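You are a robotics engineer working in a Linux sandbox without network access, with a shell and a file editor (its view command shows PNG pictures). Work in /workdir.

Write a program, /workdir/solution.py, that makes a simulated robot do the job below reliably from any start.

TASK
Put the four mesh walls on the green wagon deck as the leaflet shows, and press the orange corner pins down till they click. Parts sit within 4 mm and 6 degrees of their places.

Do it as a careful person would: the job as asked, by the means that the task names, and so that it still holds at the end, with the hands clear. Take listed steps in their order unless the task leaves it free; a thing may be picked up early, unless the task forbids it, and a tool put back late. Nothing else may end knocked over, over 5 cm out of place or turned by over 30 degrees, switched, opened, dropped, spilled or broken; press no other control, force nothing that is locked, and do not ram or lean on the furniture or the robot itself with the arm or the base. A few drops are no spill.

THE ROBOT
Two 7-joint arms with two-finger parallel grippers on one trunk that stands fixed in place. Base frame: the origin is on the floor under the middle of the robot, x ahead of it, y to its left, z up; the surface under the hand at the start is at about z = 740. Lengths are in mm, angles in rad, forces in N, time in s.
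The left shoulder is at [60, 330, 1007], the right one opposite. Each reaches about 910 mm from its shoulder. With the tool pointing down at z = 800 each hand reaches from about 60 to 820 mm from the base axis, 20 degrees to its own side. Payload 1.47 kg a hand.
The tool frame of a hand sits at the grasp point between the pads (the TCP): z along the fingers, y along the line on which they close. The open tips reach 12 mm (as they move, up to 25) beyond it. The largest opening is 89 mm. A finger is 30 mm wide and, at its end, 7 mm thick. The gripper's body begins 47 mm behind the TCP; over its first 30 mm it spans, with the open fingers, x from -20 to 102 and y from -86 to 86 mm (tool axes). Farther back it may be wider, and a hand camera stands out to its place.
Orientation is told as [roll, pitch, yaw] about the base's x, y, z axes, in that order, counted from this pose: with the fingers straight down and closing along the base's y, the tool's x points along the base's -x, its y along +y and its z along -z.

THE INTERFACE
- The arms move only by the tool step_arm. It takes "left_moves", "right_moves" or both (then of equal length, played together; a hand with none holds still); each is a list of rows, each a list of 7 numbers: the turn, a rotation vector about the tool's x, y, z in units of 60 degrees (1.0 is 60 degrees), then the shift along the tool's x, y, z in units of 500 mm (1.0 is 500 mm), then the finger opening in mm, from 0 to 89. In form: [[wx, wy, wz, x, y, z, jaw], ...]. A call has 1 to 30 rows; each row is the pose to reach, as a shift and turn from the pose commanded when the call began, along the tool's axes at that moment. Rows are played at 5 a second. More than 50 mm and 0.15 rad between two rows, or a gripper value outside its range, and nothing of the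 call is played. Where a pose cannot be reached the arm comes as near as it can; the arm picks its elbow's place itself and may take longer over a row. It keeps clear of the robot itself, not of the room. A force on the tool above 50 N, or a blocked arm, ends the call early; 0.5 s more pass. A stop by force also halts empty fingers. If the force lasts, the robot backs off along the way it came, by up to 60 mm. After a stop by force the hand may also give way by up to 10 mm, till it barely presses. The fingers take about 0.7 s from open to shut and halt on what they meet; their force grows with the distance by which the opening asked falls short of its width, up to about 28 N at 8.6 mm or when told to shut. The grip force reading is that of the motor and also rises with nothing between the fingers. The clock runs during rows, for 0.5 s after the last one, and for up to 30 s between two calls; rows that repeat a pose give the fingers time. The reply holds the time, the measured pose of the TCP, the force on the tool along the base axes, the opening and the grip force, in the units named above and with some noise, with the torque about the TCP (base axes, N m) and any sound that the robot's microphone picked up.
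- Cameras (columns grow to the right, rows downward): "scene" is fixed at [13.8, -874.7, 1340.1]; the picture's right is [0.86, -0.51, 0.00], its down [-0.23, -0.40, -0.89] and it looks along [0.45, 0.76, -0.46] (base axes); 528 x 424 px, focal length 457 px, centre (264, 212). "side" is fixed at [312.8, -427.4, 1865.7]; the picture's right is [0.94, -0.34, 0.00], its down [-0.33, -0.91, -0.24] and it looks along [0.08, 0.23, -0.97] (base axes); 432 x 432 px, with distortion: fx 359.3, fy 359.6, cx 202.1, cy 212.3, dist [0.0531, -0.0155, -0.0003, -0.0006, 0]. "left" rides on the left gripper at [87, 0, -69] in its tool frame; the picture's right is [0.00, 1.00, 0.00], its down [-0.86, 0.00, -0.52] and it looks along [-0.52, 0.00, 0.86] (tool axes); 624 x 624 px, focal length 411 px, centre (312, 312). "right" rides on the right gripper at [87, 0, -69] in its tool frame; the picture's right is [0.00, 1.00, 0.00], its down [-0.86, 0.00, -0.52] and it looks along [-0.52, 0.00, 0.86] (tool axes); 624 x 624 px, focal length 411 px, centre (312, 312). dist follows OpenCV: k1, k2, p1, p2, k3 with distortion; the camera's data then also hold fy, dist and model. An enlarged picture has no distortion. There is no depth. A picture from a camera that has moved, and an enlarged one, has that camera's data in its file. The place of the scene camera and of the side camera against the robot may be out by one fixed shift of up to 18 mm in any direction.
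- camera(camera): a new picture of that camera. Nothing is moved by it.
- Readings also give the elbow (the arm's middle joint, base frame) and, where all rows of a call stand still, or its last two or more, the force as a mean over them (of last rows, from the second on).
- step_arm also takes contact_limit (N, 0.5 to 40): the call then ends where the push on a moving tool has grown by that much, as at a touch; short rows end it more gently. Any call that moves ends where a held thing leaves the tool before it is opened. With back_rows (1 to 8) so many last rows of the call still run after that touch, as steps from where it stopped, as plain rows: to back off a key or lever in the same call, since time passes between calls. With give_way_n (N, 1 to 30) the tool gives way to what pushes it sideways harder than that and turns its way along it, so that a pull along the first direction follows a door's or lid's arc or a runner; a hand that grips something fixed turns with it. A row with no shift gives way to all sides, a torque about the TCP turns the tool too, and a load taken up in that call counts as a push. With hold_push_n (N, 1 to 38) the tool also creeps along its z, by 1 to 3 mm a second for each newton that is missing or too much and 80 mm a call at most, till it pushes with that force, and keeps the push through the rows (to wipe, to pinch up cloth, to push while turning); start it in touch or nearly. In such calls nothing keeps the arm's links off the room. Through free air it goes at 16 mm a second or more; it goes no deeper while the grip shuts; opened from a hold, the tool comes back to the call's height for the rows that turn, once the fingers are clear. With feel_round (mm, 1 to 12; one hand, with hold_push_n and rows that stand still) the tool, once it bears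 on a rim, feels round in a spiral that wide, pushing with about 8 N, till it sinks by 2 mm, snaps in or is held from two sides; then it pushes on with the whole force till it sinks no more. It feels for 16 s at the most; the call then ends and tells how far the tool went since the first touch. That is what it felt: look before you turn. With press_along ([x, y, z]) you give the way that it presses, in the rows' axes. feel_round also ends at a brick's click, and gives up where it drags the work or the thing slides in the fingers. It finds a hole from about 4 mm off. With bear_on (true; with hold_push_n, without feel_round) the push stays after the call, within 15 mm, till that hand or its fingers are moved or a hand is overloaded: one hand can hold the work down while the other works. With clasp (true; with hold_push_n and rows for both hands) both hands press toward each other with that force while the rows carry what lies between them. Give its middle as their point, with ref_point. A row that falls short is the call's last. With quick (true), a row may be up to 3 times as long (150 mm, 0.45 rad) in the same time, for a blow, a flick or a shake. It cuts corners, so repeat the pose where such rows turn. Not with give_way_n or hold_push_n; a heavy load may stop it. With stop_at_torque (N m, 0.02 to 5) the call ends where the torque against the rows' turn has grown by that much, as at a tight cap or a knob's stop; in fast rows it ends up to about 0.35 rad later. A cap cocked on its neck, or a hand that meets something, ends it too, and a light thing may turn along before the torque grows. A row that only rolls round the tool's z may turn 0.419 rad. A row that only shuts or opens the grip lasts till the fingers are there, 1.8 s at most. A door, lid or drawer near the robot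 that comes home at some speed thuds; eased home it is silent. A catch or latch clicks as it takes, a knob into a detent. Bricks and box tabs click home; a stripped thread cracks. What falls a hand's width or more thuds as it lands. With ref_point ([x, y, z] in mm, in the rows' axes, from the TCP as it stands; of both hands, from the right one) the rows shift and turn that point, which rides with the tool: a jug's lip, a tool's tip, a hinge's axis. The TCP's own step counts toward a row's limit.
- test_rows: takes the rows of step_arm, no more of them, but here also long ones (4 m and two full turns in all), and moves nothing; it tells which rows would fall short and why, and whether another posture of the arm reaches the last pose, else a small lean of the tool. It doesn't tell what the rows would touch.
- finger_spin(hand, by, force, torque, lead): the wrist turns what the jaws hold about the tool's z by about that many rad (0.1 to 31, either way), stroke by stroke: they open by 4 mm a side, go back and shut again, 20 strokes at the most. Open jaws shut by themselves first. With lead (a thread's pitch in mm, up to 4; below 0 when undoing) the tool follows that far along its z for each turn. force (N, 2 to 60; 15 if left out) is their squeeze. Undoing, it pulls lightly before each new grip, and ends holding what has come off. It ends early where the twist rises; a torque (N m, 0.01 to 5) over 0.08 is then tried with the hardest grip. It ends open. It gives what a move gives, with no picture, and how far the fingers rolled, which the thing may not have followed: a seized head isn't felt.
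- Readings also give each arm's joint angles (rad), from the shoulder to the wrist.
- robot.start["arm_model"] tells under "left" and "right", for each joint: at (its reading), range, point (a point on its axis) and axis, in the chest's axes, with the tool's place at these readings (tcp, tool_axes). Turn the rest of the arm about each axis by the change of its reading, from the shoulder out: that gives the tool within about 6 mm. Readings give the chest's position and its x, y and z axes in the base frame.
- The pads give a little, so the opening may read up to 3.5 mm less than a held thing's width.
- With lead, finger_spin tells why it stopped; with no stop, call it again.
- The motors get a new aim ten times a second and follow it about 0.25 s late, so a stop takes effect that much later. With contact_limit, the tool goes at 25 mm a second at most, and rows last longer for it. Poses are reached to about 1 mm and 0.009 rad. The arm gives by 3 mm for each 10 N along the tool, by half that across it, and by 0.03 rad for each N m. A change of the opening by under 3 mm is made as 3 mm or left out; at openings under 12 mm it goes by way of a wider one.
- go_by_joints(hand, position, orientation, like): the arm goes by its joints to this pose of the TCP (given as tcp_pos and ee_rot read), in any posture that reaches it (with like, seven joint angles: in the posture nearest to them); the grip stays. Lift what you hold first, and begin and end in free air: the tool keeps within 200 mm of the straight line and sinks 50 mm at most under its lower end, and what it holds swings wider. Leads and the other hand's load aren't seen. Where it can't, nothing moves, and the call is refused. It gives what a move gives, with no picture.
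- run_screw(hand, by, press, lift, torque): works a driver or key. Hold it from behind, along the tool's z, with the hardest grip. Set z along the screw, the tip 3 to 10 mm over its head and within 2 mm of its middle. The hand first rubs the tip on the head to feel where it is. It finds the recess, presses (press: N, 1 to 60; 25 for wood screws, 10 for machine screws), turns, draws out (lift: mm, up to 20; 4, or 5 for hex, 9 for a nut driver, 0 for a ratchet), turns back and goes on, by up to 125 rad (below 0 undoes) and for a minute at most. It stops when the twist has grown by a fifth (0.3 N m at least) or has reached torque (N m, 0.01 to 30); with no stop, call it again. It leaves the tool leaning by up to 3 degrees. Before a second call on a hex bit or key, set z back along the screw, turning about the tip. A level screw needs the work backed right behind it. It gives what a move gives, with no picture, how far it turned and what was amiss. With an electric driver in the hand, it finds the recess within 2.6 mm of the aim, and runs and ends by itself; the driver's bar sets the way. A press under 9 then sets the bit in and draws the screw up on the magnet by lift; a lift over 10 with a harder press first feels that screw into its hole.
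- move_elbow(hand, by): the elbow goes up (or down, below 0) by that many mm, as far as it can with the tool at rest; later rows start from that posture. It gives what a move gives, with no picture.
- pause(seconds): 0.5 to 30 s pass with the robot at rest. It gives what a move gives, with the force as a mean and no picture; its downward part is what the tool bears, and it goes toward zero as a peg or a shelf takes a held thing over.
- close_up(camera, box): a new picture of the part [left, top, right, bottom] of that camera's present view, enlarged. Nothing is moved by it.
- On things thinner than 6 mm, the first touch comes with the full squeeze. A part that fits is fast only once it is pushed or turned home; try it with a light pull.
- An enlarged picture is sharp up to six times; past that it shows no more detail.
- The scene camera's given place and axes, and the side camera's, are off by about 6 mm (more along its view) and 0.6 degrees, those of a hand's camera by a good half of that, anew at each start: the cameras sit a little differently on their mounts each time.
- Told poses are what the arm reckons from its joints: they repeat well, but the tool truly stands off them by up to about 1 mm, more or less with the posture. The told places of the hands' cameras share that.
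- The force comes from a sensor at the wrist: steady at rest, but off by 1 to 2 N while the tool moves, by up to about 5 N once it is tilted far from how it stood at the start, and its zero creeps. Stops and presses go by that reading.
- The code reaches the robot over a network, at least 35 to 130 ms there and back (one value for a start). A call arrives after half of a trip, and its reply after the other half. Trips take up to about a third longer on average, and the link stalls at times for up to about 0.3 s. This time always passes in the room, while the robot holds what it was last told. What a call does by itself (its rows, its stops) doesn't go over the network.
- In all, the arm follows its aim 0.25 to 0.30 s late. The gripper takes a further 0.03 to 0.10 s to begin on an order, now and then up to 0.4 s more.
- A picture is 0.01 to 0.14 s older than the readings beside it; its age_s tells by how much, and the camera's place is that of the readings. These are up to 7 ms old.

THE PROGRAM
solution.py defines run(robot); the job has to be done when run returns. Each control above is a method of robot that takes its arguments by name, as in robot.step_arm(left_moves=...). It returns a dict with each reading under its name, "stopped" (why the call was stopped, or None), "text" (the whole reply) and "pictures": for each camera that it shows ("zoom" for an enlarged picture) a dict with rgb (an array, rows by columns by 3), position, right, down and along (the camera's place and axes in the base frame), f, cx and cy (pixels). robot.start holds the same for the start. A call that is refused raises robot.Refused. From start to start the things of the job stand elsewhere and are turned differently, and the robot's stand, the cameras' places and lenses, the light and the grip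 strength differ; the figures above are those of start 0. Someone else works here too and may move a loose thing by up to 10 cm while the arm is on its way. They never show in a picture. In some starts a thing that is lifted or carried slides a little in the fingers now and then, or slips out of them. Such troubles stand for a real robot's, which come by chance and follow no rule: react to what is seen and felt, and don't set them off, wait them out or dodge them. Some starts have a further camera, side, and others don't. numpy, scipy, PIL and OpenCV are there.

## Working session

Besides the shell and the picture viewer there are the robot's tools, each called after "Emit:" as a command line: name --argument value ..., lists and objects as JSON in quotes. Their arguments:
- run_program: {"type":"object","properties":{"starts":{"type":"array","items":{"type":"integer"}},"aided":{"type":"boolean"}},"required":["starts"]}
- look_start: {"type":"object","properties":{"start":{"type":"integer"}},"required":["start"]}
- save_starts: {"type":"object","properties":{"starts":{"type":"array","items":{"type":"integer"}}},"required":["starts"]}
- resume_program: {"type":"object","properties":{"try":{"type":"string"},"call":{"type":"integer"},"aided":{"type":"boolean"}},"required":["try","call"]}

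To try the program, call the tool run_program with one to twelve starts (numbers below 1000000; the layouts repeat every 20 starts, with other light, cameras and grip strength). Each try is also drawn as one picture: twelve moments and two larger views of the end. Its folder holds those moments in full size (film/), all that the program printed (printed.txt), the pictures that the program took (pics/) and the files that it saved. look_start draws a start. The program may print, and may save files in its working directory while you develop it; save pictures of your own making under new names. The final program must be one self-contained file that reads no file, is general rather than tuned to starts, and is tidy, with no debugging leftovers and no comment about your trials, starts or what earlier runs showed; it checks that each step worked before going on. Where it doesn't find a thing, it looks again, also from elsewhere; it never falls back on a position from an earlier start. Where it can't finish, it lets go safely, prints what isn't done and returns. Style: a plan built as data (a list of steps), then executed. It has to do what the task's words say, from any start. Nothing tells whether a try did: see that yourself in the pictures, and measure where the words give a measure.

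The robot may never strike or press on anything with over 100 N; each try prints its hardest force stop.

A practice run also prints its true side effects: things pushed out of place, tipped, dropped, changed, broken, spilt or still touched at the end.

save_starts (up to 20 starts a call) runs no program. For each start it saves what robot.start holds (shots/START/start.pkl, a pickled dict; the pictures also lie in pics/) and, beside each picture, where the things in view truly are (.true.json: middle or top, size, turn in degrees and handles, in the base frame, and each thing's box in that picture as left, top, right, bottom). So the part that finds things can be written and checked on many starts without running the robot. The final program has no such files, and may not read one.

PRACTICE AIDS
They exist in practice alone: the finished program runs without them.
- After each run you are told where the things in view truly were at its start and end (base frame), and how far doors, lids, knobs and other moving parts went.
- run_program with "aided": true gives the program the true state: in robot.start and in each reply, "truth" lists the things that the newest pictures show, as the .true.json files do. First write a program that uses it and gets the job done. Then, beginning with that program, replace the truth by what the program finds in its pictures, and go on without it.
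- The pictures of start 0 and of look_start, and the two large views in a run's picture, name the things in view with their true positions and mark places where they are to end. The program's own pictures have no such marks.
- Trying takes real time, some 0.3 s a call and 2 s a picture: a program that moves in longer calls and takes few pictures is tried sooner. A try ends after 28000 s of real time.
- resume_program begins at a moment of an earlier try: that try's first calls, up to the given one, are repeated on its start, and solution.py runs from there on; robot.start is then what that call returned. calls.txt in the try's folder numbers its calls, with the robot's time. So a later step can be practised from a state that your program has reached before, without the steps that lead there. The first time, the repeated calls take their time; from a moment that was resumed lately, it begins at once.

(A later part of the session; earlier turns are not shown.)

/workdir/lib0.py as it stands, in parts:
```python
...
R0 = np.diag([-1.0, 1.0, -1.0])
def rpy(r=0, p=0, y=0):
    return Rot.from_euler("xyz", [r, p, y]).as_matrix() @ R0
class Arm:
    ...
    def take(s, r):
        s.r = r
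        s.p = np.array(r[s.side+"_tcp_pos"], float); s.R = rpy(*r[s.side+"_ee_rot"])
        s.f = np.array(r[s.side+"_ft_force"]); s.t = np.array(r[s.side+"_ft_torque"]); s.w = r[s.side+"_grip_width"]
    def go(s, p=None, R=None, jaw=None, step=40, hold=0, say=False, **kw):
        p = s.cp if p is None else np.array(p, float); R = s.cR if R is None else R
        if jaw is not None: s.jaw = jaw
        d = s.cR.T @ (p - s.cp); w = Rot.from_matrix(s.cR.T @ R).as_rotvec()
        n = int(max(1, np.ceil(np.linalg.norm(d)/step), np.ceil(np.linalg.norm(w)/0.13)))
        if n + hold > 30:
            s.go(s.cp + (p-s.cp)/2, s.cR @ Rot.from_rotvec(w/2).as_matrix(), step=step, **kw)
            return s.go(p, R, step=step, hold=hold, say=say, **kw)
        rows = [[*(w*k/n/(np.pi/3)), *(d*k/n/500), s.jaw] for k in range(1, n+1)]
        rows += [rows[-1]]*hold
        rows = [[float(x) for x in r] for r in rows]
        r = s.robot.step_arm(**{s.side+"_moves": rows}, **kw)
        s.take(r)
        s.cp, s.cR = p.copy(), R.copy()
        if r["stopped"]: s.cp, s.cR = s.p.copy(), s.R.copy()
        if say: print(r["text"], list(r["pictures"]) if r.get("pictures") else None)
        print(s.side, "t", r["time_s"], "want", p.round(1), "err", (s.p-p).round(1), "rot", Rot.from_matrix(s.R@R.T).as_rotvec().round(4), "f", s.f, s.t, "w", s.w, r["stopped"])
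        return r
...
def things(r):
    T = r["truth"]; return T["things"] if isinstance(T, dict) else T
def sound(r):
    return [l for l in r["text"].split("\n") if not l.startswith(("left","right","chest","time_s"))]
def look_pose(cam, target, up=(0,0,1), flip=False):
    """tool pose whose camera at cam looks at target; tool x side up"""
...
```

View /workdir/v/a.jpg

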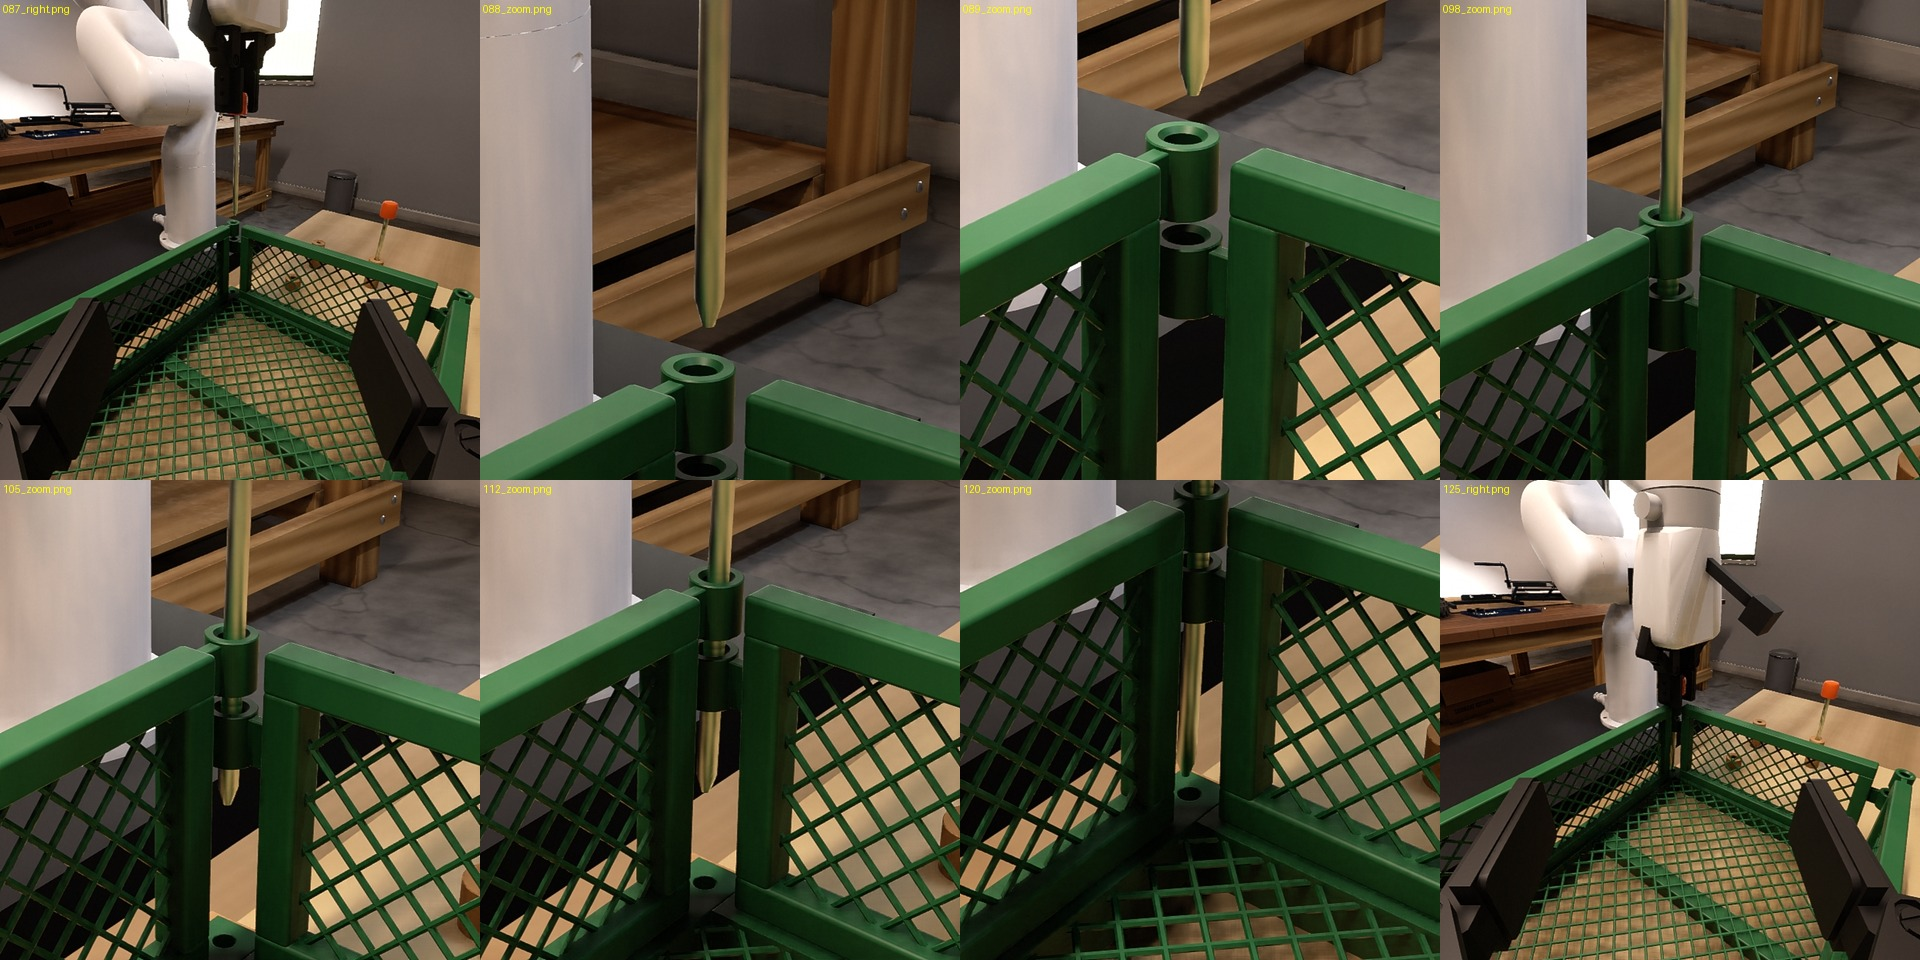

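```bash
cd /workdir
cat lib0.py > solution.py; cat >> solution.py <<'EOF'
def run(robot):
    L, R = Arm(robot,"left"), Arm(robot,"right"); R.jaw = 89
    p, M = look_pose(np.array([450,-90,1100.]), [259,200,860])
    print(p, Rot.from_matrix(M@R0).as_euler("xyz"))
    R.go([*p[:2],1060], M); R.go(p, M, hold=1)
    c = robot.camera(camera="right")["pictures"]["right"]
    x,y = L.cp[:2]
    def pin():
        r = robot.close_up(camera="right", box=[240,240,384,384])
        print("     ", [(t["centre"], t["tilt"], t["foot_top_z"]) for t in things(r) if t["name"]=="corner pin" and t["centre"][0]<290])
    L.go([x,y,980], step=5, hold=2)
    L.go(jaw=45, hold=3); pin()
    L.go([x,y,1000]); L.go(jaw=0, hold=1)
    r = L.go([x,y,900], step=5, contact_limit=3); pin()
    goal = np.array([259,200.]); R1 = rpy(0,0,np.pi)
    for k in range(22):
        e = goal - L.p[:2]
        r = L.go([*(L.cp[:2]+e), L.cp[2]-5], R1 @ L.R.T @ L.cR, hold=1); print("   at", L.p, r.get("left_mean force"), sound(r))
        if k%3==0 or sound(r): pin()
        if L.f[2] > 36: break
    pin()
    L.go(L.cp+[0,0,100]); pin()
    print([t for t in things(robot.camera(camera="scene")) if t["centre"][1]>100])
EOF
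```

```text
(no output)
```

Emit:
resume_program --try "runs/004_start4" --call 67 --aided true

```text
start 4: the program ran to its end; ended at 129 s after 38 calls; force stops 0; side effects: none; picture: runs/006_start4/film.png
truly, at the start (base frame, mm): short mesh end middle [369.0, 285.0, 811.0], turned 0.0 degrees; long mesh side middle [551.0, 220.0, 811.0], turned -90.0 degrees; short mesh end middle [369.0, -285.0, 811.0], turned 0.0 degrees; long mesh side middle [551.0, -220.0, 811.0], turned -90.0 degrees; corner pin middle [308.0, 365.0, 819.0], turned -90.0 degrees; corner pin middle [398.0, 365.0, 819.0], turned -90.0 degrees; corner pin middle [308.0, -365.0, 819.0], turned -90.0 degrees; corner pin middle [398.0, -365.0, 819.0], turned -90.0 degrees; wagon deck middle [374.0, 0.0, 762.0], turned -90.0 degrees; wagon bed kit board middle [403.0, 0.0, 768.0], turned -90.0 degrees
truly, at the end (base frame, mm): short mesh end middle [374.0, 200.0, 813.0], turned 0.0 degrees; long mesh side middle [489.0, 0.0, 813.0], turned -90.0 degrees; short mesh end middle [374.0, -200.0, 813.0], turned 0.0 degrees; long mesh side middle [259.0, 0.0, 813.0], turned -90.0 degrees; corner pin middle [259.0, 200.0, 827.0], turned -90.0 degrees; corner pin middle [398.0, 365.0, 819.0], turned -90.0 degrees; corner pin middle [308.0, -365.0, 819.0], turned -90.0 degrees; corner pin middle [398.0, -365.0, 819.0], turned -90.0 degrees; wagon deck middle [374.0, 0.0, 762.0], turned -90.0 degrees; wagon bed kit board middle [403.0, 0.0, 768.0], turned -90.0 degrees
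 -0.018 -0.003] f [-0.1 -0.1 17. ] [-0.1  -0.06  0.01] w 0.0 None
   at [258.5 200.3 953.1] None []
left t 119.9 want [257.4 201.8 937.5] err [ 2.1 -1.8 10.4] rot [-0.009 -0.019 -0.004] f [-0.2 -0.2 17.6] [-0.07 -0.04  0.01] w 0.0 None
   at [259.5 200.  947.9] None []
left t 120.9 want [256.9 201.8 932.5] err [ 1.9 -2.4 10.3] rot [-0.007 -0.017 -0.003] f [ 0.  0. 17.] [-0.1  -0.02  0.01] w 0.0 None
   at [258.8 199.4 942.8] None []
      [([259.0, 200.0, 852.0], 1, [785.0, 919.0])]
left t 121.9 want [257.1 202.4 927.5] err [ 2.3 -1.6 10.7] rot [-0.006 -0.016 -0.003] f [ 0.1 -0.3 17.3] [-0.1  -0.03  0.01] w 0.0 None
   at [259.4 200.8 938.2] None []
left t 122.9 want [256.7 201.6 922.5] err [ 2.1 -1.7 10.3] rot [-0.004 -0.014 -0.003] f [ 0.1 -0.3 16.6] [-0.08 -0.03  0.01] w 0.0 None
   at [258.8 199.9 932.8] None []
left t 123.9 want [256.9 201.7 917.5] err [ 2.2 -1.6 10. ] rot [-0.007 -0.014 -0.005] f [-0.4  0.  17.2] [-0.07 -0.09  0.01] w 0.0 None
   at [259.1 200.1 927.5] None []
      [([259.0, 200.0, 836.0], 1, [770.0, 903.0])]
left t 124.9 want [256.8 201.6 912.5] err [ 2.7 -2.  11.1] rot [-0.009 -0.016 -0.006] f [ 0.2  2.  20.1] [ 0.   -0.04  0.01] w 0.0 None
   at [259.5 199.6 923.6] None []
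left t 125.9 want [256.3 202.  907.5] err [ 2.8 -1.7 10.4] rot [-0.009 -0.016 -0.001] f [ 0.1 -0.3 17.4] [-0.09 -0.02  0.02] w 0.0 None
   at [259.1 200.3 917.9] None ['heard: snap']
      [([259.0, 200.0, 827.0], 0, [760.0, 894.0])]
left t 126.9 want [256.2 201.7 902.5] err [ 3.3 -1.4 15.2] rot [-0.007 -0.02   0.005] f [-1.6  5.6 29.1] [0.03 0.   0.02] w 0.0 None
   at [259.5 200.3 917.7] None []
      [([259.0, 200.0, 827.0], 1, [760.0, 894.0])]
left t 127.9 want [255.7 201.4 897.5] err [ 3.9 -1.1 20.1] rot [-0.007 -0.027  0.003] f [-4.3  8.7 39.4] [0.13 0.08 0.14] w 0.0 None
   at [259.6 200.3 917.6] None []
      [([259.0, 200.0, 827.0], 1, [760.0, 894.0])]
left t 129.1 want [255.7 201.4 997.5] err [-1.2  1.2 -0.3] rot [-0.    -0.003  0.001] f [0.2 0.3 0.2] [-0.04  0.02  0.02] w 0.0 None
      [([259.0, 200.0, 827.0], 0, [760.0, 894.0])]
[{'name': 'short mesh end', 'centre': [374.0, 200.0, 813.0], 'size': [245.0, 15.0, 117.0], 'yaw': 0.0, 'tilt': 0, 'foot_top_z': [755.0, 872.0]}, {'name': 'corner pin', 'centre': [259.0, 200.0, 827.0], 'size': [20.0, 20.0, 134.0], 'yaw': -90.0, 'tilt': 0, 'foot_top_z': [760.0, 894.0]}, {'name': 'corner pin', 'centre': [398.0, 365.0, 819.0], 'size': [20.0, 20.0, 134.0], 'yaw': -90.0, 'tilt': 0, 'foot_top_z': [752.0, 885.0]}]
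```

```bash
cd /workdir; d=$(ls -d runs/* | tail -1); sed 's/the force on the tool changed by as much as was asked//; s/the commanded pose now lies on the row.s line, as far along as the tool got//' $d/printed.txt | grep -v "^left t" | cut -c1-200
```

```text
[ 415.043  -36.923 1008.946] [-0.     1.51  -0.988]
right t 101.8 want [ 415.   -36.9 1060. ] err [ 0.3 -0.4  0.4] rot [-0.001 -0.002  0.   ] f [1.  0.2 0.9] [-0.1  -0.02  0.08] w 88.8 None
right t 103.0 want [ 415.   -36.9 1008.9] err [-0.5  0.1 -0. ] rot [-0.     0.001 -0.002] f [ 0.1 -0.1  0.8] [-0.08 -0.03 -0.03] w 88.8 None
      [([260.0, 200.0, 892.0], 1, [825.0, 959.0])]
      [([259.0, 200.0, 891.0], 1, [824.0, 958.0])]
   at [259.3 199.3 981.6] None []
      [([259.0, 199.0, 891.0], 1, [824.0, 958.0])]
   at [258.2 199.7 975.7] None []
   at [260.  199.4 974.7] None []
   at [260.3 199.4 973.8] None []
      [([260.0, 199.0, 883.0], 1, [816.0, 950.0])]
   at [258.9 200.5 967.7] None []
   at [258.7 199.9 962.5] None []
   at [259.7 199.7 957.6] None []
      [([259.0, 199.0, 867.0], 1, [800.0, 934.0])]
   at [258.5 200.3 953.1] None []
   at [259.5 200.  947.9] None []
   at [258.8 199.4 942.8] None []
      [([259.0, 200.0, 852.0], 1, [785.0, 919.0])]
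   at [259.4 200.8 938.2] None []
   at [258.8 199.9 932.8] None []
   at [259.1 200.1 927.5] None []
      [([259.0, 200.0, 836.0], 1, [770.0, 903.0])]
   at [259.5 199.6 923.6] None []
   at [259.1 200.3 917.9] None ['heard: snap']
      [([259.0, 200.0, 827.0], 0, [760.0, 894.0])]
   at [259.5 200.3 917.7] None []
      [([259.0, 200.0, 827.0], 1, [760.0, 894.0])]
   at [259.6 200.3 917.6] None []
      [([259.0, 200.0, 827.0], 1, [760.0, 894.0])]
      [([259.0, 200.0, 827.0], 0, [760.0, 894.0])]
[{'name': 'short mesh end', 'centre': [374.0, 200.0, 813.0], 'size': [245.0, 15.0, 117.0], 'yaw': 0.0, 'tilt': 0, 'foot_top_z': [755.0, 872.0]}, {'name': 'corner pin', 'centre': [259.0, 200.0, 827.0],
```

```bash
cd /workdir
sed -i 's/^        print(s.side, "t"/        if VERB or r["stopped"] and "changed by as much" not in r["stopped"]: print(s.side, "t"/; s/^R0 = /VERB = False\nR0 = /' lib0.py
cat lib0.py > solution.py; cat >> solution.py <<'EOF'
def run(robot):
    T = things(robot.start)
    D = np.array([t for t in T if t["name"]=="wagon deck"][0]["centre"]); D[2]=772
    A = {1: Arm(robot,"left"), -1: Arm(robot,"right")}
    def home(s): return np.array([400, s*400, 1080.])
    order = [1,-1] if A[1].p[1] > -A[-1].p[1] else [-1,1]
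    for s in order:
        a = A[s]
        r = robot.go_by_joints(hand=a.side, position=home(s).tolist(), orientation=[0,0,float(np.pi)], like=[-0.2,-.4,0,2.1,0,1.43,-0.2])
        a.take(r); a.cp, a.cR = home(s), rpy(0,0,np.pi)
    def near(a, name, p):
        c = [t for t in things(a.r) if t["name"]==name]
        return min(c, key=lambda t: np.linalg.norm(np.array(t["centre"])-p))
    def held(a, name, tag):
        t = near(a, name, a.p-[0,0,60]); print("  ", tag, a.r["time_s"], (np.array(t["centre"])-a.p).round(1), t["yaw"], t["tilt"], "w", a.w, "f", a.f, sound(a.r) if not a.r["stopped"] else a.r["stopped"][:60])
    def settle(a, p):
        a.go(p, hold=1)
        a.go(a.cp + (p - a.p)*[1,1,0], hold=1)
        return a.cp - p
    def wall(s, name, src, dst, yaw):
        a = A[s]; R = rpy(0,0,yaw)
        src = D+src; dst = D+dst
        print(name, s)
        a.go([*src[:2], 990], R, jaw=40)
        a.go([*src[:2], 862], hold=1)
        a.go(jaw=0, hold=3); held(a, name, "grip")
        a.go([*src[:2], 900], step=12); held(a, name, "lift")
        a.go([*src[:2], 1010]); held(a, name, "high")
        a.go([*dst[:2], 1010]); held(a, name, "over")
        off = settle(a, np.array([*dst[:2], 890])); held(a, name, "low ")
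        if a.w < 5: raise StopIteration
        r = a.go(np.array([*dst[:2], 858])+off, step=5, contact_limit=8)
        a.go(jaw=40, hold=2)
        a.go([*a.cp[:2], 1010])
        t = near(a, name, dst+[0,0,40]); print("PLACED", np.array(t["centre"])-dst, t["yaw"], t["tilt"], t["foot_top_z"])
        a.go(home(s), rpy(0,0,np.pi))
    def pin(s, src, dst):
        a = A[s]; src = D+src; dst = D+dst; name = "corner pin"
        print(name, s)
        a.go([*src[:2], 990], jaw=45)
        a.go([*src[:2], 891], hold=1)
        a.go(jaw=0, hold=3); held(a, name, "grip")
        a.go([*src[:2], 945], step=12); held(a, name, "lift")
        a.go([*src[:2], 1040]); held(a, name, "high")
        a.go([*dst[:2], 1040]); held(a, name, "over")
        off = settle(a, np.array([*dst[:2], 1020])); held(a, name, "low ")
        if a.w < 5: raise StopIteration
        r = a.go(np.array([*dst[:2], 972])+off, step=5, contact_limit=4); held(a, name, "in  ")
        a.go(jaw=45, hold=2)
        a.go([*a.cp[:2], 1000]); a.go(jaw=0, hold=1)
        a.go([*a.cp[:2], 950], step=5, contact_limit=3)
        R1 = rpy(0,0,np.pi); fs = []
        for k in range(22):
            e = dst[:2] - a.p[:2]
            r = a.go([*(a.cp[:2]+e), a.cp[2]-6], R1 @ a.R.T @ a.cR, hold=1); fs.append(int(a.f[2]))
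            if sound(r) or a.f[2] > 40 or r["stopped"]: break
        print("  ", fs, sound(r), a.p)
        a.go([*a.cp[:2], 1010], R1)
        t = near(a, "corner pin", dst+[0,0,60]); print("PLACED", np.array(t["centre"])-dst, t["yaw"], t["tilt"], t["foot_top_z"])
    try:
        for s in (1,-1): wall(s, "short mesh end", [-5,s*285,0], [0,s*200,0], np.pi)
        s = 1 if D[1] < 0 else -1
        wall(s, "long mesh side", [177,s*220,0], [-115,0,0], s*np.pi/2)
        wall(-s, "long mesh side", [177,-s*220,0], [115,0,0], -s*np.pi/2)
        for s in (1,-1):
            pin(s, [-66,s*365,0], [-115,s*200,0])
            pin(s, [24,s*365,0], [115,s*200,0])
            A[s].go(home(s))
    except StopIteration:
        print("LOST")
EOF
```

```text
(no output)
```

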